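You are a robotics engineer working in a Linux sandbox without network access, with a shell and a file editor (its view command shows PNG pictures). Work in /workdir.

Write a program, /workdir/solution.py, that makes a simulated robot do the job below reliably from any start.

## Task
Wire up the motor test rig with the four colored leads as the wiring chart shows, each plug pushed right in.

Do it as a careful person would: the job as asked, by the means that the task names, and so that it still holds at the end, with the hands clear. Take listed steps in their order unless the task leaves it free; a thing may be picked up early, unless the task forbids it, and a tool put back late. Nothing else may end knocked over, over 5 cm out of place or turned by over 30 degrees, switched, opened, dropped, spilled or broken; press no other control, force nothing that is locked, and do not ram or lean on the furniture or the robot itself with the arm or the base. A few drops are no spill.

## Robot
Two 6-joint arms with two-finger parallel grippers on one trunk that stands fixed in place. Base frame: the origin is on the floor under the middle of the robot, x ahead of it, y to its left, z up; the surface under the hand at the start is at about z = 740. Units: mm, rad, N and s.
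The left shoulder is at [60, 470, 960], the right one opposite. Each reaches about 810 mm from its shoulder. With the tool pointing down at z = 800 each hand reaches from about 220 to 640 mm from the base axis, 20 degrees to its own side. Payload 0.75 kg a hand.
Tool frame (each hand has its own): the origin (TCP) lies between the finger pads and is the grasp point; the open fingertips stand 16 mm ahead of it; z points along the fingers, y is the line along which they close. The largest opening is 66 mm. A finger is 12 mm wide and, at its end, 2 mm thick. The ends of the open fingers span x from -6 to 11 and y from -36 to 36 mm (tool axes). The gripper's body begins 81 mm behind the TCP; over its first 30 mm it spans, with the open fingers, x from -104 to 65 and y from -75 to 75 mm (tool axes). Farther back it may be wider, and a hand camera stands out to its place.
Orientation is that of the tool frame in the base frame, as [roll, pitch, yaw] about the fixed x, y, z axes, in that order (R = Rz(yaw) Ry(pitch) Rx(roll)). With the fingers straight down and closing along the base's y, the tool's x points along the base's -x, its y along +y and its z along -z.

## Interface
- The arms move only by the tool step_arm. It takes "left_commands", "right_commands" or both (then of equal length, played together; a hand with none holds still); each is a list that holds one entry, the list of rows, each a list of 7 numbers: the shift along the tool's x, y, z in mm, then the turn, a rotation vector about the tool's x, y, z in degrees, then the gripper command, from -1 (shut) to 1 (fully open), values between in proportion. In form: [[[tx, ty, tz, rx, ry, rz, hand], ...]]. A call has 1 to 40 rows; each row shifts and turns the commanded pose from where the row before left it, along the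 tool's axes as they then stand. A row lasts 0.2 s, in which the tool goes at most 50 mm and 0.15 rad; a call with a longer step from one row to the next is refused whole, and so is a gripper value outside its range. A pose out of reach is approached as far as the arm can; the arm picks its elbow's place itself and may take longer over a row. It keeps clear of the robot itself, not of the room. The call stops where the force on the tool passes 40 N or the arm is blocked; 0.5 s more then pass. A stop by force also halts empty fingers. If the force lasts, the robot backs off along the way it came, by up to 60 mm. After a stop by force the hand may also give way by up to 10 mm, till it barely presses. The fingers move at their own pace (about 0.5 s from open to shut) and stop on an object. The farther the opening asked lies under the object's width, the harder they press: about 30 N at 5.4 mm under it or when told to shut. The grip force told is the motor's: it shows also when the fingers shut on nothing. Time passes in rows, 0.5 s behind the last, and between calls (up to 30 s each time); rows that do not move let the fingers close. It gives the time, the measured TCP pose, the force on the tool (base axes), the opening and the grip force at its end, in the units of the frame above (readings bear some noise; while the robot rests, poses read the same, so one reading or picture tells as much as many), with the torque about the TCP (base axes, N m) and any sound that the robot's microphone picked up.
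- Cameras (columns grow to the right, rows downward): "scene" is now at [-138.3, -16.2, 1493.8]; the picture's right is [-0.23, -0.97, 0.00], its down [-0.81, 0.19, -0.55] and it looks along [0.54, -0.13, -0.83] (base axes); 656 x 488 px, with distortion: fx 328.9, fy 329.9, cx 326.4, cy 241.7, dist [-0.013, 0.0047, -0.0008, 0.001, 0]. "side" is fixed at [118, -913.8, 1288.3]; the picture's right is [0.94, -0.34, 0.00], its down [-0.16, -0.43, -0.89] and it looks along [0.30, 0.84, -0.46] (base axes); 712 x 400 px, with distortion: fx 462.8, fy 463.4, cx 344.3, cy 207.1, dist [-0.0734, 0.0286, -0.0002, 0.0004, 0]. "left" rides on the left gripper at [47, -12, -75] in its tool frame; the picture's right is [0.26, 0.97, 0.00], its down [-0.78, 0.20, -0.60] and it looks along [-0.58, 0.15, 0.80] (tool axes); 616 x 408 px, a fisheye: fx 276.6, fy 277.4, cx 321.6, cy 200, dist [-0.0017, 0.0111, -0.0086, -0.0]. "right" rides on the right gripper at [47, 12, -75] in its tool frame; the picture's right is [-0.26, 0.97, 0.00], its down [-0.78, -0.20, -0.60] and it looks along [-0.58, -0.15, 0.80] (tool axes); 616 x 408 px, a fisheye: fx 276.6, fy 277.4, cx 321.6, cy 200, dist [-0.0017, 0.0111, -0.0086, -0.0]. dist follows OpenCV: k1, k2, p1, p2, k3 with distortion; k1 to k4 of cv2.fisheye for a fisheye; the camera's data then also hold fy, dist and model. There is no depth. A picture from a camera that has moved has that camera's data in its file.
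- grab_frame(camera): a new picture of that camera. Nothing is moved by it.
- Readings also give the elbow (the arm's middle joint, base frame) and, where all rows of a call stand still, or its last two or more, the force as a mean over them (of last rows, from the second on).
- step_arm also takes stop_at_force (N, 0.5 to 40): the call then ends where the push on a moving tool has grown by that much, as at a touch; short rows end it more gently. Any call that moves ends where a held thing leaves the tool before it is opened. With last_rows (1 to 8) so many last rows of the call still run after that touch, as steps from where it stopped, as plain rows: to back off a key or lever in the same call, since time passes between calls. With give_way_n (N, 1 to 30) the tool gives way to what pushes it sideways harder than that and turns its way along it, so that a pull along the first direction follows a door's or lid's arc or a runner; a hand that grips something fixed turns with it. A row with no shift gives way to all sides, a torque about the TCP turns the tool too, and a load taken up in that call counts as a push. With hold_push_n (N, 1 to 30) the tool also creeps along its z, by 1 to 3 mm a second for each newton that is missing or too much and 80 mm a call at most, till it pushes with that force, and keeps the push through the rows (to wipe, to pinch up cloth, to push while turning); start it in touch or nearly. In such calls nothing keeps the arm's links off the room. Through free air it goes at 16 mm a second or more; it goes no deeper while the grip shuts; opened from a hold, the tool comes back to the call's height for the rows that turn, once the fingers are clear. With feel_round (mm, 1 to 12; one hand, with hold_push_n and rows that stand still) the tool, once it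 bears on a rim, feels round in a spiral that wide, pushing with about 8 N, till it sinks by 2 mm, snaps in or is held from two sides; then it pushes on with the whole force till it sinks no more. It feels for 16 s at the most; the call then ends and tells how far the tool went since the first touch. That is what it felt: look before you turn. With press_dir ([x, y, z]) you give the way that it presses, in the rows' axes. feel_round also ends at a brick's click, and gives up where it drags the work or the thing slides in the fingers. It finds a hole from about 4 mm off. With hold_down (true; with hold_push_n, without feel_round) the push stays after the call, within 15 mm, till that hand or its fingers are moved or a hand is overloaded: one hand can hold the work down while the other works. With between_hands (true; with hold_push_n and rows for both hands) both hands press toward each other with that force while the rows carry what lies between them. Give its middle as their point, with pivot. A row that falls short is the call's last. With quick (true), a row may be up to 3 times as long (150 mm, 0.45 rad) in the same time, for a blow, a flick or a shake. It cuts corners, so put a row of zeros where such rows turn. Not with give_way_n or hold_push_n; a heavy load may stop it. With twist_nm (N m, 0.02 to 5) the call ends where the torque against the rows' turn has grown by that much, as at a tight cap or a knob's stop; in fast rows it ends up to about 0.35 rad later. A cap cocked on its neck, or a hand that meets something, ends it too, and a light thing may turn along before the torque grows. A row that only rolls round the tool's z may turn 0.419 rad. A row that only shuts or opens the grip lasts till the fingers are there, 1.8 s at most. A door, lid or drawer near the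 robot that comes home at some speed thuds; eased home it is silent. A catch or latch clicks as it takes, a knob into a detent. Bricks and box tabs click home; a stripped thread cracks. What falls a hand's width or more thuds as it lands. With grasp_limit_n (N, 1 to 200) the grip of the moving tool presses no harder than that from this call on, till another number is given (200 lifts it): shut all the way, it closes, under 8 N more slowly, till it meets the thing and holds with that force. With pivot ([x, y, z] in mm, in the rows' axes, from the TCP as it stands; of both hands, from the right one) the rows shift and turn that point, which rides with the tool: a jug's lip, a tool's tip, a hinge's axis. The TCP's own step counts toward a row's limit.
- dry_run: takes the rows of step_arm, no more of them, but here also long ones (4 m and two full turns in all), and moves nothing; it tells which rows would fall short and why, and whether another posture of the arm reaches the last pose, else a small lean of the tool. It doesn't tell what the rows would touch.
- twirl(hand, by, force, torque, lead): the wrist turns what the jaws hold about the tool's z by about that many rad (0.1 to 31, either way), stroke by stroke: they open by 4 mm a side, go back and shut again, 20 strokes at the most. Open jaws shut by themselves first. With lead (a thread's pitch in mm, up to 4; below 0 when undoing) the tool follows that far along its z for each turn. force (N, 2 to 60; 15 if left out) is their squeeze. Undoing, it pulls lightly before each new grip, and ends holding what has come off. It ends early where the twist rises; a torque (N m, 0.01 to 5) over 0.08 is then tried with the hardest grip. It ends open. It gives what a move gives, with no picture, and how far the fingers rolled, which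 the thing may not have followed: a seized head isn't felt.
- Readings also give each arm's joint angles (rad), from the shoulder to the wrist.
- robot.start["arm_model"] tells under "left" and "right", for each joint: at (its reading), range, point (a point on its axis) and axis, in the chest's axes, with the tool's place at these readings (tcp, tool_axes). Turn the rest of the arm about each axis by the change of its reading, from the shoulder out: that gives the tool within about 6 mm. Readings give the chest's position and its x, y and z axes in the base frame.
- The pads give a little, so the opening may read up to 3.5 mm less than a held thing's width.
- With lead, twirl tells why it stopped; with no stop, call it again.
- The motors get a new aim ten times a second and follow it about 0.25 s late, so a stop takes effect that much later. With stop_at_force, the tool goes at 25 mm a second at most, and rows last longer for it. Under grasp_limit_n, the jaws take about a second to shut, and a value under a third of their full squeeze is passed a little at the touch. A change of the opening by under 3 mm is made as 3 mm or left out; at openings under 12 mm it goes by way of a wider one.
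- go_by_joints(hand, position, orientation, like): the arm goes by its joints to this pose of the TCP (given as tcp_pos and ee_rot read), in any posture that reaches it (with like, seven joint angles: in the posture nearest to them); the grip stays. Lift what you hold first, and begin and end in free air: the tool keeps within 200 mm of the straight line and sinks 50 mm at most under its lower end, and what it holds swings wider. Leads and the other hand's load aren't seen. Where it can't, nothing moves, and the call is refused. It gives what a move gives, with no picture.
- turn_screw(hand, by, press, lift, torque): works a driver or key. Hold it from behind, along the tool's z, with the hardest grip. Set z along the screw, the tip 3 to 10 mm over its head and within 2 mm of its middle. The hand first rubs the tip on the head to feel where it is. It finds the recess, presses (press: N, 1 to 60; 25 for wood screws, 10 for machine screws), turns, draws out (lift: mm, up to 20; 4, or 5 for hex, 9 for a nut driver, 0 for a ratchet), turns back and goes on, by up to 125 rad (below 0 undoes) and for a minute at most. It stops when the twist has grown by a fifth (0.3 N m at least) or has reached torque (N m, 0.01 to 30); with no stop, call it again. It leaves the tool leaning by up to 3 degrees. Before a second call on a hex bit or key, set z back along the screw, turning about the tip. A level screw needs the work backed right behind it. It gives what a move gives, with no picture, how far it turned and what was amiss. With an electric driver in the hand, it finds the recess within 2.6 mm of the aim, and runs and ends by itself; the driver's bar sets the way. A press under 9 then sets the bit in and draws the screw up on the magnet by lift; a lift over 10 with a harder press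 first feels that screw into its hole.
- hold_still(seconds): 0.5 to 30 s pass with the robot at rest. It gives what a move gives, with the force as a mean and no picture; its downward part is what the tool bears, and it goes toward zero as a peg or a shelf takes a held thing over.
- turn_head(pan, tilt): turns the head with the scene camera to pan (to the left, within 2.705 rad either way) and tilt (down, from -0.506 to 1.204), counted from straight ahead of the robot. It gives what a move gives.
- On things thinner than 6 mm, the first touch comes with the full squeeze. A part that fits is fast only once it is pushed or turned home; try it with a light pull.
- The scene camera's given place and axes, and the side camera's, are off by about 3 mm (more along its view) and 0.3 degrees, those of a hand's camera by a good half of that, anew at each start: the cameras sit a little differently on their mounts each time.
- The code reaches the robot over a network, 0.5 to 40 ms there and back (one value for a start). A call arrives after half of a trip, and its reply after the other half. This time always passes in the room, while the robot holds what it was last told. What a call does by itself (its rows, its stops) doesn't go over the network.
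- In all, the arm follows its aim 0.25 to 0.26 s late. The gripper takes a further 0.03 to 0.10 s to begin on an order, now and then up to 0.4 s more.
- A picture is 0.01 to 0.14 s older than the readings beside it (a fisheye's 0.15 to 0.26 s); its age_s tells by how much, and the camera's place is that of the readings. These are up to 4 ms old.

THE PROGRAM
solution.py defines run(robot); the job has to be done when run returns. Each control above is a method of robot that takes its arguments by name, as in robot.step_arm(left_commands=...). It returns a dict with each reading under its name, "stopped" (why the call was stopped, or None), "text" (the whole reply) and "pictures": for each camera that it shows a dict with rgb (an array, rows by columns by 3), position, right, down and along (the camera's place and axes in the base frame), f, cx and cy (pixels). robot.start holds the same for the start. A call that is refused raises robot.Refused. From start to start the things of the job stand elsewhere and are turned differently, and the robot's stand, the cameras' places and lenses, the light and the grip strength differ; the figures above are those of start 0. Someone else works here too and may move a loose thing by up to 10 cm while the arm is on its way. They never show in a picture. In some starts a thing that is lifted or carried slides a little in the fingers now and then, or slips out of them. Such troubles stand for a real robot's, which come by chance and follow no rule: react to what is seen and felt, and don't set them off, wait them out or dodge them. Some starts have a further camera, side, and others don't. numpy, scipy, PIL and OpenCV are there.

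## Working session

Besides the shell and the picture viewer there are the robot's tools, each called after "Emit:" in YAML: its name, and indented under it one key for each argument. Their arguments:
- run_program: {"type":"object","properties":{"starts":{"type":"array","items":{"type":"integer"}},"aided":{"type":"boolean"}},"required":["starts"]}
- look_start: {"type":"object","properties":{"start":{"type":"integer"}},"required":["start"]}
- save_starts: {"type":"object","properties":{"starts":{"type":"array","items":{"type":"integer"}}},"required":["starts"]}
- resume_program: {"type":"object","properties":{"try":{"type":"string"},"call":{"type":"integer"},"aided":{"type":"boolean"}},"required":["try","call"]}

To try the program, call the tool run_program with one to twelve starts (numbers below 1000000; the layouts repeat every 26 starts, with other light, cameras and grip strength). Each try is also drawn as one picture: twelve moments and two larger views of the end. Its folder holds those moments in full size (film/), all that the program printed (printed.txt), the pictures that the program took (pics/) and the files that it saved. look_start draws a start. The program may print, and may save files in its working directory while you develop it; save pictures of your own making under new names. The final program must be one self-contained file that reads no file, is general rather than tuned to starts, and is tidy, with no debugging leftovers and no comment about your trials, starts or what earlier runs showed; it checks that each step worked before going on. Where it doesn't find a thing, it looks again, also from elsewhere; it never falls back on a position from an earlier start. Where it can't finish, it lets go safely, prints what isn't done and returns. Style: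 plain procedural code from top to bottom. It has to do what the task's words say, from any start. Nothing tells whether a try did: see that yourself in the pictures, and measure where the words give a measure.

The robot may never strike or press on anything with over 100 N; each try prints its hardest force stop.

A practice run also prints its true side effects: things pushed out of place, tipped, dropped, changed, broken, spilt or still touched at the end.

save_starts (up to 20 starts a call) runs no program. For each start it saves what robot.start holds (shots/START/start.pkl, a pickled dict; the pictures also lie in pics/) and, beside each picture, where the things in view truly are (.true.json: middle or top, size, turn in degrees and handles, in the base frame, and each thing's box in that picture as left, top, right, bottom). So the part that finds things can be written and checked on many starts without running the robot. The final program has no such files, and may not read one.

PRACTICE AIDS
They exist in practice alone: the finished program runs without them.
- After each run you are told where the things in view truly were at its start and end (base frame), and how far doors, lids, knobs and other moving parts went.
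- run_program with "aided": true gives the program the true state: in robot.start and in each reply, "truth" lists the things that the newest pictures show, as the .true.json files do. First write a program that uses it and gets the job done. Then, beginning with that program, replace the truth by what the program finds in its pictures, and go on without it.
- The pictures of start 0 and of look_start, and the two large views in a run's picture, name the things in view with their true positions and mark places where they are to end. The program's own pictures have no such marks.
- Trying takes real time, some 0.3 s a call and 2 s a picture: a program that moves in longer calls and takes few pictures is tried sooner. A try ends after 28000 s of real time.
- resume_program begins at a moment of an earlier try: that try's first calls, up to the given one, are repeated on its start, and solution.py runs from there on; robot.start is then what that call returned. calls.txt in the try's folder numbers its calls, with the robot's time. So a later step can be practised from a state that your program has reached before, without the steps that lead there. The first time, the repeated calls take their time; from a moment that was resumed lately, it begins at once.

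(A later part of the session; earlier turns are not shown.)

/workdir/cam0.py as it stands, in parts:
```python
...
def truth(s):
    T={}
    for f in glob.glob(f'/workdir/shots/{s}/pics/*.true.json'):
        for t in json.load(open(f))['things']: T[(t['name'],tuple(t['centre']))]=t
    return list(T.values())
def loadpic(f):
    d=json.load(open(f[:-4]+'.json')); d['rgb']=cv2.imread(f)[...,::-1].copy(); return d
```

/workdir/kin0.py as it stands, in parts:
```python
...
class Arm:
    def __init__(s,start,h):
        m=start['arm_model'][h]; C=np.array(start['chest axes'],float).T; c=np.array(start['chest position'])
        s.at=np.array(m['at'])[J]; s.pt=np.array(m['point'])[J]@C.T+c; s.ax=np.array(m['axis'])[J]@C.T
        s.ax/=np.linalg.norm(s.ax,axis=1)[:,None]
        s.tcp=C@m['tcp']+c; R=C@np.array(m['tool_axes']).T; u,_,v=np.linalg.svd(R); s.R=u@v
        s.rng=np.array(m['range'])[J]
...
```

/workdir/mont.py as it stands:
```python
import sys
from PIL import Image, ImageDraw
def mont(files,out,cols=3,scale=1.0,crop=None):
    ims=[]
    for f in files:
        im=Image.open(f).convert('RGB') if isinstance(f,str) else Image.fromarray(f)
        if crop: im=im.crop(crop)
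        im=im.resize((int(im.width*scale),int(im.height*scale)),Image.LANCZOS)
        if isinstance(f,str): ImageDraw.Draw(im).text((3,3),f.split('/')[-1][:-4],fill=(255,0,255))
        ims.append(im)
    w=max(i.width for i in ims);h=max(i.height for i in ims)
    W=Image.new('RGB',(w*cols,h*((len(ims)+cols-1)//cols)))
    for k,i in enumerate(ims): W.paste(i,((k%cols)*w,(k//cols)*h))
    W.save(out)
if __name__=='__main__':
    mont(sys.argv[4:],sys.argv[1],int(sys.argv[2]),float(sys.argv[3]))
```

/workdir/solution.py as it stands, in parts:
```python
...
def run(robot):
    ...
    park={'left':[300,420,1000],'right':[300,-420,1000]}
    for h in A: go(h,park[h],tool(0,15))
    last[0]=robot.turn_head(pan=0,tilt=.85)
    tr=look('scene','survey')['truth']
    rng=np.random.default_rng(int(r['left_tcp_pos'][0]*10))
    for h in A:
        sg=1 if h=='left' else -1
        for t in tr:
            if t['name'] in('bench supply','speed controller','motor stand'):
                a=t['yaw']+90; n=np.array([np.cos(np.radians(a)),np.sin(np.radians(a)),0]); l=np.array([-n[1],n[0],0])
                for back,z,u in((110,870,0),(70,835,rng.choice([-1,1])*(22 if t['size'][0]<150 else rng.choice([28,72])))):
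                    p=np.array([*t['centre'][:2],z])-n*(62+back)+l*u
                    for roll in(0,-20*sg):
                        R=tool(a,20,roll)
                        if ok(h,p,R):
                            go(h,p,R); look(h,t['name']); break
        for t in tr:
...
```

```bash
cd /workdir
cat > vis.py <<'E'
import numpy as np, cv2
from scipy.ndimage import map_coordinates, gaussian_filter1d
from scipy.spatial.transform import Rotation
TABLE=740.
UP=np.array([0,0,1.])
def rot(v): return Rotation.from_rotvec(v).as_matrix()
def rot_z(a): return rot([0,0,a])
def rotvec(R): return Rotation.from_matrix(R).as_rotvec()
def unit(v): return v/(np.linalg.norm(v,axis=-1,keepdims=True)+1e-9)
def make_view(pic):
    u,_,v=np.linalg.svd(np.array([pic['right'],pic['down'],pic['along']],float).T)
    return dict(pic,R=u@v,p=np.array(pic['position'],float),img=pic['rgb'].astype(np.float32))
def pixels(view,C):
    k=view['dist']
    if view['model']=='fisheye':
        r=np.hypot(C[...,0],C[...,1])+1e-9; t=np.arctan2(r,C[...,2]); t2=np.minimum(t*t,2)
        s=t*(1+t2*(k[0]+t2*(k[1]+t2*(k[2]+t2*k[3]))))/r
        x,y=C[...,0]*s,C[...,1]*s
    else:
        a,b=C[...,0]/C[...,2],C[...,1]/C[...,2]; r2=a*a+b*b
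        s=1+r2*(k[0]+r2*(k[1]+r2*k[4]))
        x=a*s+2*k[2]*a*b+k[3]*(r2+2*a*a); y=b*s+k[2]*(r2+2*b*b)+2*k[3]*a*b
    return np.stack([view['f']*x+view['cx'],view['fy']*y+view['cy']],-1)
def project(view,P): return pixels(view,(P-view['p'])@view['R'])
def sample(img,uv,mode=cv2.INTER_LINEAR):
    uv=uv.astype(np.float32)
    return cv2.remap(img,uv[...,0],uv[...,1],mode,borderMode=cv2.BORDER_REPLICATE)
BRIGHT=np.array([.3,.5,.2]); RED=np.array([.7,-.7,0])
BOXES={'supply':dict(half=65,top=111,depth=130,discs=[(22,-BRIGHT),(-22,RED)]),
 'controller':dict(half=100,top=79,depth=130,discs=[(72,RED),(28,-BRIGHT),(-28,BRIGHT),(-72,BRIGHT)]),
 'motor':dict(half=65,top=69,depth=130,discs=[(22,np.array([0,.5,.5])),(-22,np.array([0,.5,.5]))])}
SOCK=40.;FOOT=1.5
def line(a,b,out,w,step=4):
    a,b=np.array(a,float),np.array(b,float); n=int(np.linalg.norm(b-a)/step)+1
    return np.hstack([np.linspace(a,b,n),np.tile(np.r_[unit(b-a),out,w],(n,1))])
def ring(y,z,r,w,n=24):
    a=np.arange(n)*2*np.pi/n; o=np.stack([0*a,np.cos(a),np.sin(a)],1)
    return np.hstack([[0,y,z]+r*o,np.cross([1,0,0],o),o,np.tile(w,(n,1))])
def face_edges(name,lid=False):
    b=BOXES[name]; h=b['half']-6; t=b['top']
    E=[ring(y,SOCK,10,w) for y,w in b['discs']]
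    E+=[line((0,-h,FOOT),(0,h,FOOT),-UP,-np.array([0,.6,.4])),line((0,-h,t),(0,h,t),UP,-BRIGHT)]
    if name=='supply':
        E+=[line((0,y,z),(0,Y,Z),o,-BRIGHT) for y,z,Y,Z,o in((-10,77,52,77,-UP),(-10,103,52,103,UP),(55,80,55,100,(0,1,0)),(-13,80,-13,100,(0,-1,0)))]
    if lid:
        w=np.array([.5,0,-.5]) if name=='motor' else np.array([.4,-.1,.5])
        E+=[line((6,s*b['half'],t),(b['depth']-6,s*b['half'],t),(0,s,0),w) for s in(1,-1)]
    return np.vstack(E)
def edge_pixels(view,E,R,p):
    P=E[:,:3]@R.T+p; u=project(view,P)
    t=unit(project(view,P+E[:,3:6]@R.T)-u); n=np.stack([-t[:,1],t[:,0]],1)
    n*=np.sign(np.sum(n*(project(view,P+E[:,6:9]@R.T)-u),1))[:,None]
    return u,n
def inside(view,u,m=4):
    h,w=view['img'].shape[:2]
    ok=(u[...,0]>m)&(u[...,0]<w-1-m)&(u[...,1]>m)&(u[...,1]<h-1-m)
    if view['model']=='fisheye': ok&=np.hypot(u[...,0]-view['cx'],u[...,1]-view['cy'])<295
    return ok
def fit_edges(view,edges,place,x,sigma,reaches,least=2.):
    x=np.array(x,float); x0=x.copy(); sigma=np.array(sigma,float)
    for reach in reaches:
        E=edges(x); u,n=edge_pixels(view,E,*place(x))
        s=np.arange(-reach-3,reach+3.01,.25)
        prof=np.einsum('ijk,ik->ij',sample(view['img'],u[:,None]+s[:,None]*n[:,None],cv2.INTER_CUBIC),E[:,9:12])
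        g=-4*gaussian_filter1d(prof,3,axis=1,order=1)[:,12:-12]; s=s[12:-12]
        k=np.argmax(g*np.exp(-.5*(s/reach)**2),1); rows=np.arange(len(k))
        for _ in range(4):
            k=np.clip(k,1,len(s)-2); k=k+(g[rows,k+1]>g[rows,k])-((g[rows,k-1]>g[rows,k])&(g[rows,k+1]<=g[rows,k])).astype(int)
        good=(k>0)&(k<len(s)-1); k=np.clip(k,1,len(s)-2)
        a,b,c=g[rows,k-1],g[rows,k],g[rows,k+1]
        off=s[k]+.25*np.clip(.5*(a-c)/np.minimum(a-2*b+c,-1e-6),-1,1)
        w0=good*inside(view,u)*np.clip(b/least-.5,0,1)
        goal=u+off[:,None]*n
        def miss(x):
            R,p=place(x); return np.sum((project(view,E[:,:3]@R.T+p)-goal)*n,1)
        for _ in range(4):
            r=miss(x); Jc=np.stack([(miss(x+d)-r)*1e3 for d in np.diag(sigma*1e-3)],1)
            w=w0/(1+(r/(.25*reach))**2)**2
            H=Jc.T@(Jc*w[:,None])+np.eye(len(x))
            x-=sigma*np.linalg.solve(H,Jc.T@(w*r)+(x-x0)/sigma)
    r=miss(x)
    return x,w0*(np.abs(r)<1),dict(r=r,w0=w0,u=u,n=n,E=E,cov=np.sqrt(np.diag(np.linalg.inv(H)))*sigma)
def edge_scores(view,E,R,p,shifts,blur,soft=4.):
    "how well the edges meet the picture's gradients with the model moved by each shift"
    img=cv2.GaussianBlur(view['img'],(0,0),blur)
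    gx=cv2.Sobel(img,-1,1,0,scale=blur/8);gy=cv2.Sobel(img,-1,0,1,scale=blur/8)
    _,n=edge_pixels(view,E,R,p)
    u=project(view,(E[:,:3]@R.T+p)[:,None]+shifts)
    a=np.einsum('ijk,ik->ij',sample(gx,u),E[:,9:12]);b=np.einsum('ijk,ik->ij',sample(gy,u),E[:,9:12])
    return np.mean(-(a*n[:,:1]+b*n[:,1:])/np.sqrt(a*a+b*b+soft**2)*inside(view,u),0)
def box_from_scene(view,name):
    E=face_edges(name,True); best=[]
    G=np.stack(np.meshgrid(np.arange(-150,151,4.),np.arange(-480,481,4.),[0]),-1).reshape(-1,3)
    for yaw in np.radians(np.arange(-40,41,10)):
        s=edge_scores(view,E[::3],rot_z(yaw),np.array([520,0,TABLE]),G,1.2); k=np.argmax(s)
        best.append((s[k],520+G[k,0],G[k,1],yaw))
    s,*x=max(best)
    x,w,d=fit_edges(view,lambda x:E,lambda x:(rot_z(x[2]),np.array([x[0],x[1],TABLE])),x,[10,10,.2],[4,3,2,1.5,1.5])
    return x,w.mean(),s
def box_from_hand(view,name,R,p,span=40):
    E=face_edges(name); best=[]
    G=np.stack(np.meshgrid([0],np.arange(-span,span+1,2.),np.arange(-span,span+1,2.)),-1).reshape(-1,3)@R.T
    for dx in(-20,-10,0,10,20):
        q=p+R[:,0]*dx; s=edge_scores(view,E,R,q,G,2.,2.); k=np.argmax(s); best.append((s[k],*(q+G[k])))
    s,*q=max(best); q=np.array(q); c=np.array([0,0,SOCK])
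    def place(x):
        Q=rot(x[3:])@R; return Q,q+R@c-Q@c+x[:3]
    x,w,d=fit_edges(view,lambda x:E,place,np.zeros(6),[15]*3+[.06]*3,[10,7,5,3,2,1.5,1.5])
    return *place(x),w.mean(),s,d
E
cat > /tmp/t1.py <<'E'
import sys,time; sys.path.insert(0,'/workdir')
from vis import *; import pickle,glob
np.set_printoptions(precision=1,suppress=True,linewidth=200)
N={'bench supply':'supply','speed controller':'controller','motor stand':'motor'}
def tbox(tr,n):
    for t in tr:
        if t['name']==n:
            a=np.radians(t['yaw']+90); R=rot_z(a); return R,np.array([*t['centre'][:2],740.])-R[:,0]*(59.5 if n=='bench supply' else 65),a
if __name__=='__main__':
  for f in sorted(glob.glob('runs/005_*/log.pkl')):
    _,L=pickle.load(open(f,'rb')); v=make_view(L[0][2]); print(f[9:16],end=' ')
    for n in N:
        R,p,a=tbox(L[0][4],n); t=time.time(); x,w,s=box_from_scene(v,N[n])
        print(x[:2]-p[:2],round(np.degrees(x[2]-a),1),'w%.2f s%.2f t%.1f |'%(w,s,time.time()-t),end=' ')
    print()
E
python3 /tmp/t1.py
```

```text
start0/ Traceback (most recent call last):
  File "/tmp/t1.py", line 13, in <module>
    R,p,a=tbox(L[0][4],n); t=time.time(); x,w,s=box_from_scene(v,N[n])
    ^^^^^
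TypeError: cannot unpack non-iterable NoneType object
```

```bash
cd /workdir; python3 -c "
import pickle,glob
import sys
from mont import mont
I=[]
for f in sorted(glob.glob('runs/005_*/log.pkl')):
    _,L=pickle.load(open(f,'rb')); print(f[9:16],[t['name'][:8] for t in L[0][4]],[l[1][:7] for l in L]); I.append(L[0][2]['rgb'])
mont(I[:4],'v/a.png',2,1)
"
```

```text
start0/ ['red lead', 'red plug', 'red plug', 'black le', 'black pl', 'black pl', 'yellow l', 'yellow p', 'yellow p', 'blue lea', 'blue plu', 'blue plu', 'rover co', 'gear mot', 'distance', 'lithium '] ['survey', 'red plu', 'yellow ', 'red plu', 'black p', 'blue pl', 'blue pl']
start13 ['red lead', 'red plug', 'red plug', 'black le', 'black pl', 'black pl', 'yellow l', 'yellow p', 'yellow p', 'blue lea', 'blue plu', 'blue plu', 'rover co', 'distance', 'lithium ', 'gear mot'] ['survey', 'red plu', 'red plu', 'yellow ', 'black p', 'black p', 'blue pl']
start18 ['red lead', 'red plug', 'red plug', 'black le', 'black pl', 'black pl', 'yellow l', 'yellow p', 'yellow p', 'blue lea', 'blue plu', 'blue plu', 'red thum', 'distance', 'rover co', 'motor pi'] ['survey', 'red plu', 'red plu', 'blue pl', 'black p', 'black p']
start19 ['red lead', 'red plug', 'red plug', 'black le', 'black pl', 'black pl', 'yellow l', 'yellow p', 'yellow p', 'blue lea', 'blue plu', 'blue plu', 'red thum', 'motor pi', 'bridge b', 'rover co'] ['survey', 'red plu', 'red plu', 'black p', 'yellow ', 'yellow ', 'black p', 'black p', 'blue pl', 'blue pl']
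start2/ ['red lead', 'red plug', 'red plug', 'black le', 'black pl', 'black pl', 'yellow l', 'yellow p', 'yellow p', 'blue lea', 'blue plu', 'blue plu', 'distance', 'rover co', 'red thum', 'lithium '] ['survey', 'red plu', 'yellow ', 'yellow ', 'black p', 'black p']
start21 ['red lead', 'red plug', 'red plug', 'black le', 'black pl', 'black pl', 'yellow l', 'yellow p', 'yellow p', 'blue lea', 'blue plu', 'blue plu', 'rover co', 'gear mot', 'distance', 'lithium '] ['survey', 'yellow ', 'yellow ', 'red plu', 'black p', 'blue pl', 'blue pl']
start23 ['red lead', 'red plug', 'red plug', 'black le', 'black pl', 'black pl', 'yellow l', 'yellow p', 'yellow p', 'blue lea', 'blue plu', 'blue plu', 'red thum', 'rover co', 'distance', 'motor pi'] ['survey', 'red plu', 'yellow ', 'yellow ', 'blue pl', 'black p', 'blue pl']
start3/ ['red lead', 'red plug', 'red plug', 'black le', 'black pl', 'black pl', 'yellow l', 'yellow p', 'yellow p', 'blue lea', 'blue plu', 'blue plu', 'distance', 'rover co', 'red thum', 'lithium '] ['survey', 'red plu', 'red plu', 'yellow ', 'yellow ', 'blue pl', 'red plu', 'black p', 'blue pl']
start7/ ['red lead', 'red plug', 'red plug', 'black le', 'black pl', 'black pl', 'yellow l', 'yellow p', 'yellow p', 'blue lea', 'blue plu', 'blue plu', 'rover co', 'gear mot', 'distance', 'lithium '] ['survey', 'yellow ', 'yellow ', 'red plu', 'black p', 'blue pl', 'blue pl']
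start9/ ['red lead', 'red plug', 'red plug', 'black le', 'black pl', 'black pl', 'yellow l', 'yellow p', 'yellow p', 'blue lea', 'blue plu', 'blue plu', 'red thum', 'distance', 'rover wh', 'motor pi'] ['survey', 'red plu', 'red plu', 'yellow ', 'yellow ', 'black p']
```

View /workdir/v/a.png

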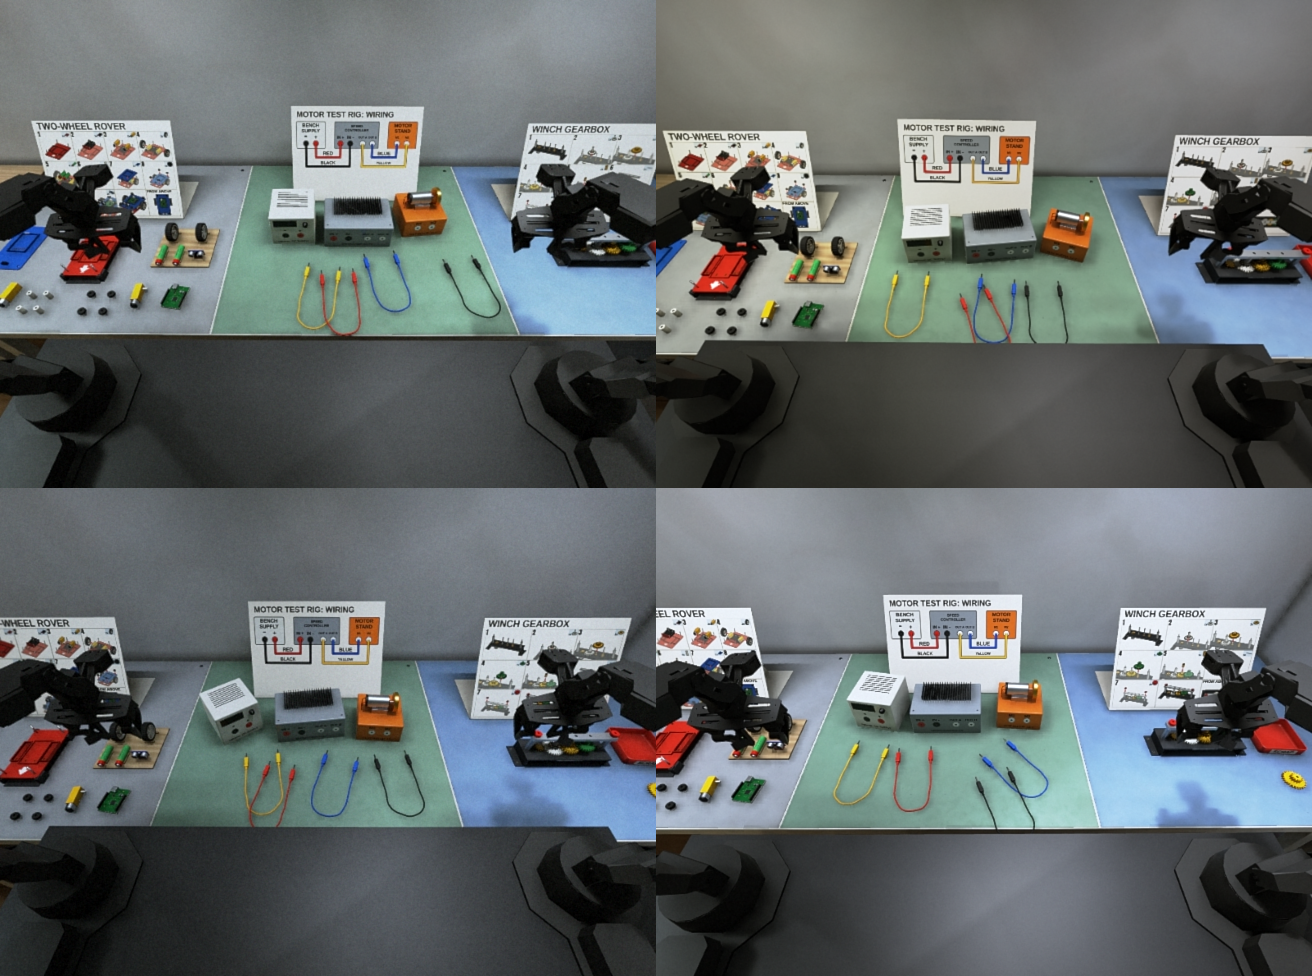

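```bash
cd /workdir; python3 - <<'E'
s=open('/tmp/t1.py').read()
s=s.replace("import pickle,glob","import pickle,glob,re; from cam0 import truth").replace("R,p,a=tbox(L[0][4],n);","""b=tbox(truth(int(re.findall(r'start(\\d+)',f)[0])),n)
        if b is None: continue
        R,p,a=b;""")
open('/tmp/t1.py','w').write(s)
E
python3 /tmp/t1.py
```

```text
start0/ [1.1 1.2] -0.1 w0.84 s0.93 t1.7 | [0.8 1.8] -0.2 w0.99 s0.93 t1.6 | [-0.5  1.7] -0.1 w0.93 s0.90 t1.0 | 
start13 [-5.4 -2.5] -0.7 w0.82 s0.88 t1.2 | [-5.1 -1.3] -0.5 w0.98 s0.84 t1.5 | [-6.5 -0. ] -0.5 w1.00 s0.95 t0.9 | 
start18 [ 5.4 -0.7] 0.1 w0.83 s0.88 t1.3 | [ 6.  -1.4] -0.3 w0.96 s0.82 t1.6 | [ 6.3 -3.8] -0.1 w1.00 s0.94 t1.0 | 
start19 [-8.9  3.6] -0.1 w0.89 s0.93 t1.6 | [-6.2  4.5] 0.2 w0.94 s0.84 t1.8 | [-4.6  5. ] 0.1 w1.00 s0.96 t1.3 | 
start2/ [6.  4.1] 0.3 w0.85 s0.88 t1.6 | [7.3 2.8] -0.0 w1.00 s0.91 t2.0 | [7.2 2.3] 0.1 w1.00 s0.95 t1.3 | 
start21 [7.2 4. ] 0.6 w0.88 s0.89 t1.4 | [6.9 2.7] -0.5 w0.93 s0.80 t2.1 | [7.2 0.4] 0.3 w1.00 s0.96 t1.1 | 
start23 [-6.3 -4.4] 0.2 w0.88 s0.90 t1.3 | [-6.  -2.7] -0.1 w0.98 s0.90 t1.5 | [-5.4 -3.2] 0.2 w1.00 s0.93 t1.0 | 
start3/ [-1.6  4.4] -0.5 w0.88 s0.87 t1.3 | [-1.6  5.9] -0.2 w0.94 s0.82 t1.5 | [-2.   6.1] -0.4 w1.00 s0.92 t0.9 | 
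start7/ [2.3 2.9] 0.6 w0.92 s0.92 t1.3 | [3.  3.1] 0.0 w0.95 s0.82 t1.7 | 
start9/ [-5.8 -1.3] -0.2 w0.92 s0.88 t1.5 | [-5.3 -0.5] 0.1 w0.93 s0.79 t1.8 | [-7.  -0.2] 0.4 w1.00 s0.95 t1.0 | 
```

```bash
cd /workdir; cat > dbg.py <<'E'
import numpy as np, cv2
def overlay(view,d,k=2,gain=1.5):
    im=cv2.resize(np.clip(view['img']*gain,0,255).astype(np.uint8),None,fx=k,fy=k,interpolation=cv2.INTER_CUBIC)
    for u,w,r in zip(d['u'],d['w0'],d['r']):
        c=(0,255,0) if w>.3 and abs(r)<1 else (255,0,255)
        cv2.circle(im,(int(round((u[0]+.5)*k-.5)),int(round((u[1]+.5)*k-.5))),1,c,-1)
    return im
E
cat > /tmp/t2.py <<'E'
import sys,time; sys.path.insert(0,'/workdir'); sys.path.insert(0,'/tmp')
from t1 import *
from cam0 import loadpic
from dbg import *; from mont import mont
I=[]
for n,b in(('005_left','bench supply'),('007_left','bench supply'),('011_right','speed controller'),('013_right','speed controller'),('016_right','speed controller'),('018_right','motor stand'),('020_right','motor stand'),('022_right','motor stand'),('025_right','motor stand')):
    v=make_view(loadpic(f'runs/003_start0/pics/{n}.png')); R,p,a=tbox(truth(0),b)
    t=time.time(); Q,q,w,s,d=box_from_hand(v,N[b],R,p)
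    # true camera pose
    Rc=R@Q.T@v['R']; pc=R@Q.T@(v['p']-q)+p
    print(n,'dR',np.degrees(rotvec(Rc@v['R'].T)),'dp',pc-v['p'],'w%.2f s%.2f'%(w,s),'rms %.2f'%np.std(d['r'][abs(d['r'])<1]),d['cov'][:3],np.degrees(d['cov'][3:]),round(time.time()-t,1))
    I.append(overlay(v,d)[40:640,250:950])
mont([I[i] for i in(1,2,4,6)],'v/a.png',2,1)
E
python3 /tmp/t2.py
```

```text
005_left dR [-2.9 -2.6  0.4] dp [-19.4  19.2  -2.1] w0.78 s0.96 rms 0.37 [1.6 0.4 1. ] [0.4 1.  0.8] 0.2
007_left dR [-2.3 -2.2  1.9] dp [-13.4   5.9   1. ] w0.78 s0.88 rms 0.38 [0.4 0.3 0.1] [0.2 0.6 0.5] 0.2
011_right dR [ 0.3 -6.9 -0.3] dp [-16.8   0.8  -9.6] w0.65 s0.90 rms 0.39 [0.7 0.3 0.5] [0.4 0.5 0.6] 0.2
013_right dR [-0.3 -5.7 -1.8] dp [-9.8  8.9 -3.4] w0.52 s0.71 rms 0.41 [0.7 0.4 0.3] [0.3 0.9 0.4] 0.3
016_right dR [ 0.4 -0.1  0.1] dp [ 5.8 17.9  1.6] w0.50 s0.72 rms 0.35 [1.  0.3 0.2] [0.2 1.1 0.4] 0.3
018_right dR [-0.4 -0.9  0.1] dp [ 1.2 18.6 -3.4] w0.74 s0.98 rms 0.27 [3.  0.8 1.7] [0.7 1.5 1. ] 0.1
020_right dR [ 0.3 -1.5  0.8] dp [-3.8  9.5  1.9] w0.64 s0.95 rms 0.37 [2.8 0.7 1.3] [0.5 2.  0.7] 0.1
022_right dR [-1.  -1.8 -0.1] dp [ 1.7 14.1 -7.9] w0.77 s0.98 rms 0.25 [3.2 0.7 1.6] [0.7 1.6 1.4] 0.1
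025_right dR [ 0.8 -2.4 -0.3] dp [-7.9 11.3 -3.5] w0.79 s0.98 rms 0.25 [2.3 0.6 0.7] [0.5 1.8 1.3] 0.1
```

View /workdir/v/a.png

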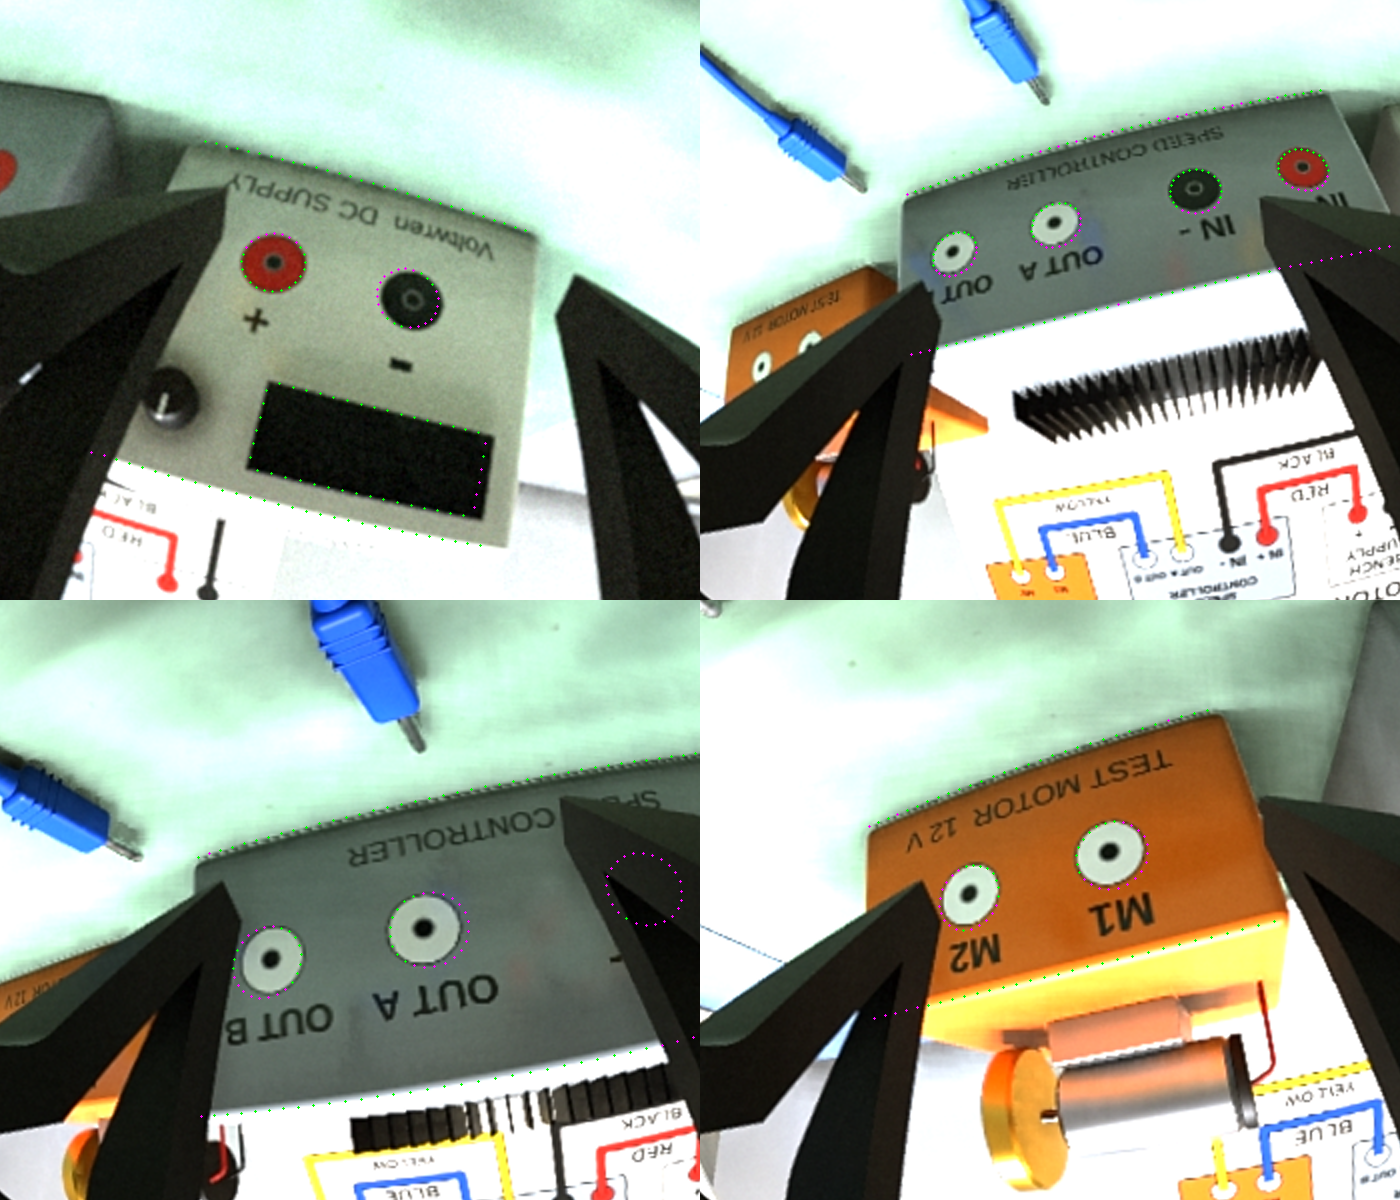

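```bash
cd /workdir; cat > /tmp/t3.py <<'E'
import sys,time; sys.path.insert(0,'/workdir'); sys.path.insert(0,'/tmp')
from t1 import *
from mont import mont
I=[]
for f in sorted(glob.glob('runs/005_*/log.pkl')):
    _,L=pickle.load(open(f,'rb'))
    for c,tag,pic,rd,tr in L[1:]:
        v=make_view(pic); p=np.array(rd[c+'_tcp_pos']); R=Rotation.from_euler('xyz',rd[c+'_ee_rot']).as_matrix()
        a=np.arctan2(-R[0,1],R[1,1]); B=rot_z(a)
        X,Y=np.meshgrid(np.arange(50,-50,-.5),np.arange(35,-35,-.5),indexing='ij')
        G=np.stack([X,Y,0*X],-1)@B.T+[p[0],p[1],745.5]
        I.append(sample(pic['rgb'],project(v,G),cv2.INTER_CUBIC))
mont(I[:60],'v/a.png',12,1)
E
python3 /tmp/t3.py
```

```text
(no output)
```

View /workdir/v/a.png

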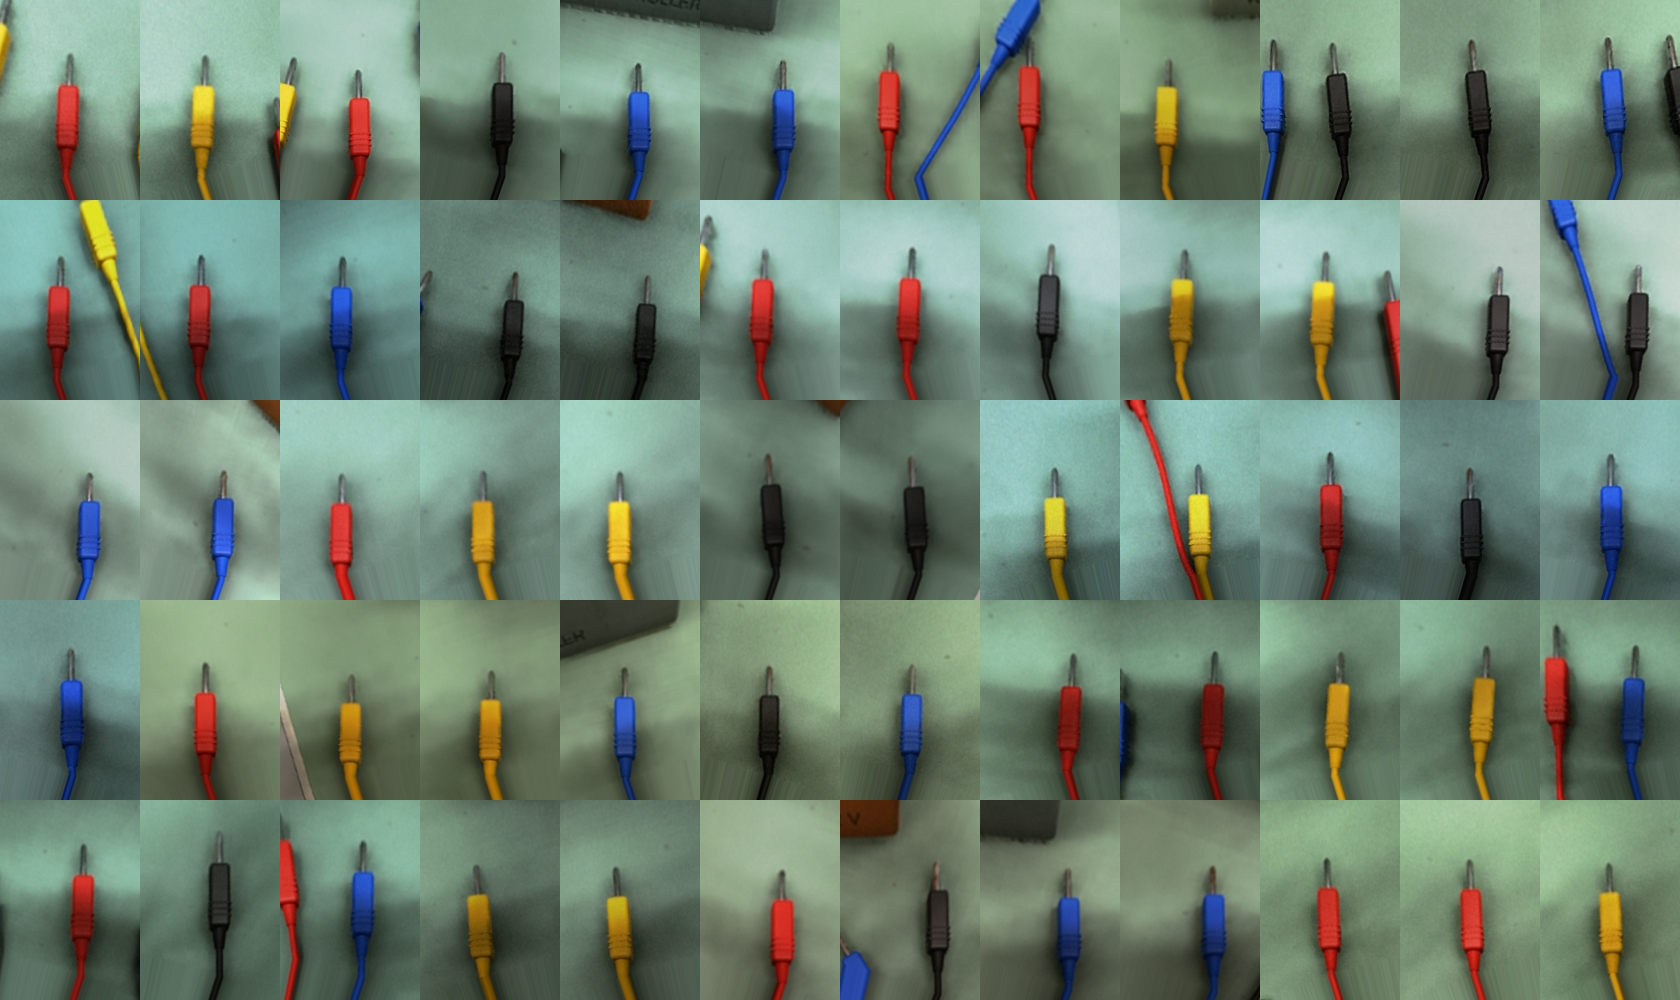

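```bash
cd /workdir; cat >> vis.py <<'E'

COLOURS=('red','black','yellow','blue')
TINT={'red':np.array([.7,-.7,0]),'yellow':np.array([.6,0,-.6]),'blue':np.array([-.6,0,.6]),'black':-BRIGHT}
HALF=5.5; BODY=15.; PIN=17.; CONE=13.
def ramp(v,a,b): return np.clip((v-a)/(b-a),0,1)
def top_view(view,x0,x1,y0,y1,step,z=TABLE+HALF):
    G=np.stack(np.meshgrid(np.arange(x0,x1,step),np.arange(y0,y1,step),[z],indexing='ij'),-1)[:,:,0]
    u=project(view,G)
    return G,sample(view['img'],u,cv2.INTER_CUBIC).clip(0,255),inside(view,u,1)
def tint_maps(img,seen,step):
    green=seen&(img[...,1]>1.04*img[...,0])&(img[...,1]>.9*img[...,2])&(img[...,1]>50)
    mat=np.median(img[green],0) if green.sum()>50 else np.array([130,165,140.])
    r,g,b=np.moveaxis(np.log((img+10)/(mat+10)),-1,0)
    M={'red':ramp(r-np.maximum(g,b),.3,1.)*ramp(g-b,.5,.25),
       'yellow':ramp(g-b,.15,.65)*ramp(r-b,.3,.7),
       'blue':ramp(b-np.maximum(r,g),.15,.6)*ramp(b-r,.35,.8)}
    lum=np.maximum(np.maximum(r,g),b).astype(np.float32); k=int(22/step)|1
    ground=cv2.morphologyEx(lum,cv2.MORPH_CLOSE,cv2.getStructuringElement(cv2.MORPH_ELLIPSE,(k,k)))
    M['black']=ramp(ground-lum,.2,.7)*ramp(lum,-.3,-.6)*ramp(np.max(list(M.values()),0),.6,.2)
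    return {c:(m*seen).astype(np.float32) for c,m in M.items()}
def plug_kernel(a,step):
    n=int(44/step); x,y=np.meshgrid(*[np.arange(-n,n+1)*step]*2,indexing='ij')
    s,t=x*np.cos(a)+y*np.sin(a),np.abs(y*np.cos(a)-x*np.sin(a))
    part=lambda s0,s1,t0,t1:(lambda m:m/m.sum())(ramp(np.minimum(s-s0,s1-s),-step/2,step/2)*ramp(np.minimum(t-t0,t1-t),-step/2,step/2))
    return (part(-14,14,-9,5.5)-.5*part(-22,20,9,13)-.4*part(19,30,-9,6)+.3*part(-36,-17,-9,2.5)-.2*part(-40,-22,5,9)).astype(np.float32)
def plug_spots(G,M,step,count=3):
    best=np.full(M.shape,-9,np.float32); way=np.zeros(M.shape)
    for a in np.radians(np.arange(-180,180,10)):
        s=cv2.filter2D(M,-1,plug_kernel(a,step),borderType=cv2.BORDER_CONSTANT)
        way[s>best]=a; best=np.maximum(best,s)
    out=[]
    for _ in range(count):
        k=np.unravel_index(np.argmax(best),best.shape)
        out.append((float(best[k]),G[k].copy(),way[k]))
        d=(G-G[k])@rot_z(way[k]); best[(np.abs(d[...,0]+8)<38)&(np.abs(d[...,1])<10)]=-9
    return out
def plug_edges(eye,colour,pin=True):
    "outline of a plug, in its own frame, as seen from eye"
    w=TINT[colour]; size=np.array([BODY,HALF,HALF]); I=np.eye(3); E=[]; r=1.3
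    for k in range(3):
        i,j=(k+1)%3,(k+2)%3
        for si in(1,-1):
            for sj in(1,-1):
                if (si*eye[i]>size[i])==(sj*eye[j]>size[j]): continue
                c=si*(size[i]-r)*I[i]+sj*(size[j]-r)*I[j]
                o=unit(np.cross(I[k],eye-c)); o*=np.sign(o@(si*I[i]+sj*I[j]))
                a,b=(-3,13) if k==0 else (-3.5,3.5)
                E.append(line(c+r*o+a*I[k],c+r*o+b*I[k],o,w,1))
                if k==0: E.append(line(c+r*o-13.5*I[k],c+r*o-12*I[k],o,w,1))
    o=unit(np.cross(I[0],eye))
    for s in(1,-1):
        E.append(line(-18*I[0]+s*3.7*o,-26*I[0]+s*2.7*o,s*o,w,1.5))
        if pin: E.append(line(20*I[0]+s*2*o,29*I[0]+s*2*o,s*o,-BRIGHT,1.5))
    return np.vstack(E)
def fit_plug(view,colour,place,sigma,reaches,pin=True):
    def edges(x):
        R,p=place(x); return plug_edges((view['p']-p)@R,colour,pin)
    x,w,d=fit_edges(view,edges,place,np.zeros(len(sigma)),sigma,reaches)
    return *place(x),w.mean(),d
def plug_on_table(view,colour,p,a):
    sight=(p-view['p'])/(p-view['p'])[2]
    place=lambda x:(rot_z(a+x[3])@rot([x[4],x[5],0]),p+[x[0],x[1],0]+x[2]*sight)
    return fit_plug(view,colour,place,[5,5,10,.2,.05,.03],[6,4,3,2,2,1.5])
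E
cat > /tmp/t4.py <<'E'
import sys,time; sys.path.insert(0,'/workdir'); sys.path.insert(0,'/tmp')
from t1 import *
from mont import mont; from dbg import *
I=[];S=[]
for f in sorted(glob.glob('runs/005_*/log.pkl')):
    _,L=pickle.load(open(f,'rb')); T=truth(int(re.findall(r'start(\d+)',f)[0]))
    v=make_view(L[0][2]); t=time.time()
    G,img,seen=top_view(v,200,540,-480,480,2.)
    for n in N.values():
        x,_,_=box_from_scene(v,n); d=(G-[x[0],x[1],0])@rot_z(x[2]); seen&=~((d[...,0]>-6)&(abs(d[...,1])<BOXES[n]['half']+10))
    t=time.time();M=tint_maps(img,seen,2.); o=[]
    for c in COLOURS:
        for s,p,a in plug_spots(G,M[c],2.):
            tt=min([t for t in T if t['name']==c+' plug'],key=lambda t:np.linalg.norm(p-t['centre'])); e=np.linalg.norm(p-tt['centre'])
            o.append('%.2f:%s'%(s,'%d/%d'%(e,(np.degrees(a)-tt['yaw']-90+180)%360-180) if e<20 else 'X%d,%d'%tuple(p[:2])))
    print(f[9:16],*o)
    print('    ',end='')
    for c,tag,pic,rd,tr in L[1:]:
        v=make_view(pic); p=np.array(rd[c+'_tcp_pos']); col=tag.split()[0]
        G,img,seen=top_view(v,p[0]-60,p[0]+60,p[1]-60,p[1]+60,1.)
        s,q,a=plug_spots(G,tint_maps(img,seen,1.)[col],1.,1)[0]
        R,q2,w,d=plug_on_table(v,col,q,a)
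        print(col[:3],'s%.2f w%.2f dz%.0f'%(s,w,q2[2]-745.5),end=' | ')
        u=project(v,q2).astype(int)*4; I.append(overlay(v,d,4,1)[max(0,u[1]-200):u[1]+220,u[0]-110:u[0]+110])
    print()
mont(I[:60:4],'v/a.png',8,1)
E
python3 /tmp/t4.py
```

```text
start0/ 1.11:1/-5 1.11:1/-5 0.68:X460,440 1.26:5/0 1.22:4/0 0.84:X224,-68 1.17:2/-1 1.14:3/-1 0.37:X402,50 1.13:1/1 1.13:2/1 0.38:14/-19
    red s1.14 w0.92 dz-16 | yel s1.19 w0.93 dz-17 | red s1.02 w0.90 dz-18 | bla s1.15 w0.88 dz-13 | blu s1.09 w0.92 dz-17 | blu s1.12 w0.80 dz-16 | 
start13 1.16:5/0 1.16:7/-3 0.38:X280,36 1.13:6/0 1.12:6/0 0.99:X518,452 1.21:5/2 1.20:4/2 0.38:X350,158 1.12:6/-3 1.09:6/-4 0.39:10/17
    red s1.19 w0.80 dz-20 | red s1.18 w0.86 dz-17 | yel s1.18 w0.71 dz-19 | bla s0.99 w0.93 dz-14 | bla s1.02 w0.93 dz-12 | blu s1.23 w0.95 dz-17 | 
start18 1.19:3/2 1.16:4/-1 0.45:X266,194 1.25:4/1 1.15:5/1 0.49:X376,-236 1.20:5/1 1.18:3/2 0.38:X386,134 1.12:4/6 1.11:3/-4 0.37:19/-14
    red s1.14 w0.92 dz-14 | red s1.18 w0.85 dz-19 | blu s1.12 w0.96 dz-20 | bla s1.01 w0.94 dz-19 | bla s0.97 w0.35 dz-1 | 
start19 1.15:8/-4 1.13:7/6 0.42:15/26 1.21:10/-1 1.16:7/1 1.00:X460,-476 1.17:9/0 1.15:10/0 0.45:13/30 1.19:7/1 1.17:8/1 0.42:10/-29
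    red s1.22 w0.87 dz-17 | red s1.21 w0.89 dz-16 | bla s0.98 w0.93 dz-13 | yel s1.21 w0.90 dz-12 | yel s1.19 w0.89 dz-15 | bla s1.02 w0.83 dz-19 | bla s1.10 w0.31 dz0 | blu s1.05 w0.91 dz-27 | blu s1.05 w0.73 dz-20 | 
start2/ 1.20:6/0 1.19:5/0 0.40:X236,174 1.25:5/-1 1.23:2/-1 0.68:X322,-314 1.12:7/9 1.12:9/9 0.57:5/-11 1.22:5/0 1.20:5/0 0.38:X362,-86
    red s1.04 w0.79 dz-19 | yel s1.06 w0.78 dz-17 | yel s1.07 w0.85 dz-16 | bla s1.06 w0.94 dz-13 | bla s1.05 w0.89 dz-11 | 
start21 1.10:6/-4 1.09:5/-4 0.40:X456,76 1.21:2/-5 1.18:2/-5 1.02:X226,24 1.14:5/-3 1.12:5/7 0.65:X228,136 1.17:6/-3 1.14:5/-3 0.34:X460,-194
    yel s1.04 w0.86 dz-13 | yel s1.06 w0.86 dz-11 | red s1.12 w0.94 dz-12 | bla s0.95 w0.30 dz-4 | blu s1.11 w0.91 dz-10 | blu s1.15 w0.85 dz-13 | 
start23 1.12:5/6 1.11:6/6 0.39:12/-14 1.20:7/2 1.17:11/2 0.86:X218,14 1.15:6/7 1.12:7/7 0.47:13/-23 1.10:6/-2 1.09:5/-2 0.37:10/18
    red s1.07 w0.92 dz-13 | yel s1.04 w0.80 dz-16 | yel s1.07 w0.88 dz-19 | blu s1.06 w0.92 dz-21 | bla s1.00 w0.38 dz-9 | blu s1.06 w0.86 dz-17 | 
start3/ 1.15:6/-1 1.12:4/-2 0.40:16/18 1.16:8/2 1.16:6/2 0.52:X274,-146 1.16:6/1 1.15:5/1 0.55:13/21 1.15:5/-3 1.12:5/1 0.40:X364,-26
    red s1.15 w0.92 dz-9 | red s1.16 w0.91 dz-9 | yel s1.16 w0.88 dz-14 | yel s1.16 w0.95 dz-13 | blu s1.12 w0.92 dz-8 | red s1.25 w0.91 dz-10 | bla s0.91 w0.91 dz-9 | blu s1.21 w0.89 dz-12 | 
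start7/ 1.09:2/-2 1.09:2/-2 0.32:16/148 1.13:3/-4 1.10:2/5 0.91:X322,438 1.13:5/5 1.10:6/5 0.41:19/155 1.14:2/-5 1.09:2/-6 0.40:18/25
    yel s1.13 w0.86 dz-14 | yel s1.11 w0.91 dz-15 | red s1.14 w0.86 dz-12 | bla s0.99 w0.52 dz2 | blu s1.11 w0.81 dz-18 | blu s1.12 w0.59 dz-9 | 
start9/ 1.06:10/0 1.04:9/0 0.33:7/30 1.15:9/-2 1.07:12/-2 0.78:X528,334 1.06:9/6 1.03:8/6 0.44:X342,312 1.07:7/0 1.05:8/0 0.33:7/20
    red s1.12 w0.92 dz-14 | red s1.11 w0.91 dz-13 | yel s1.09 w0.90 dz-13 | yel s1.10 w0.84 dz-12 | bla s1.19 w0.86 dz-13 | 
```

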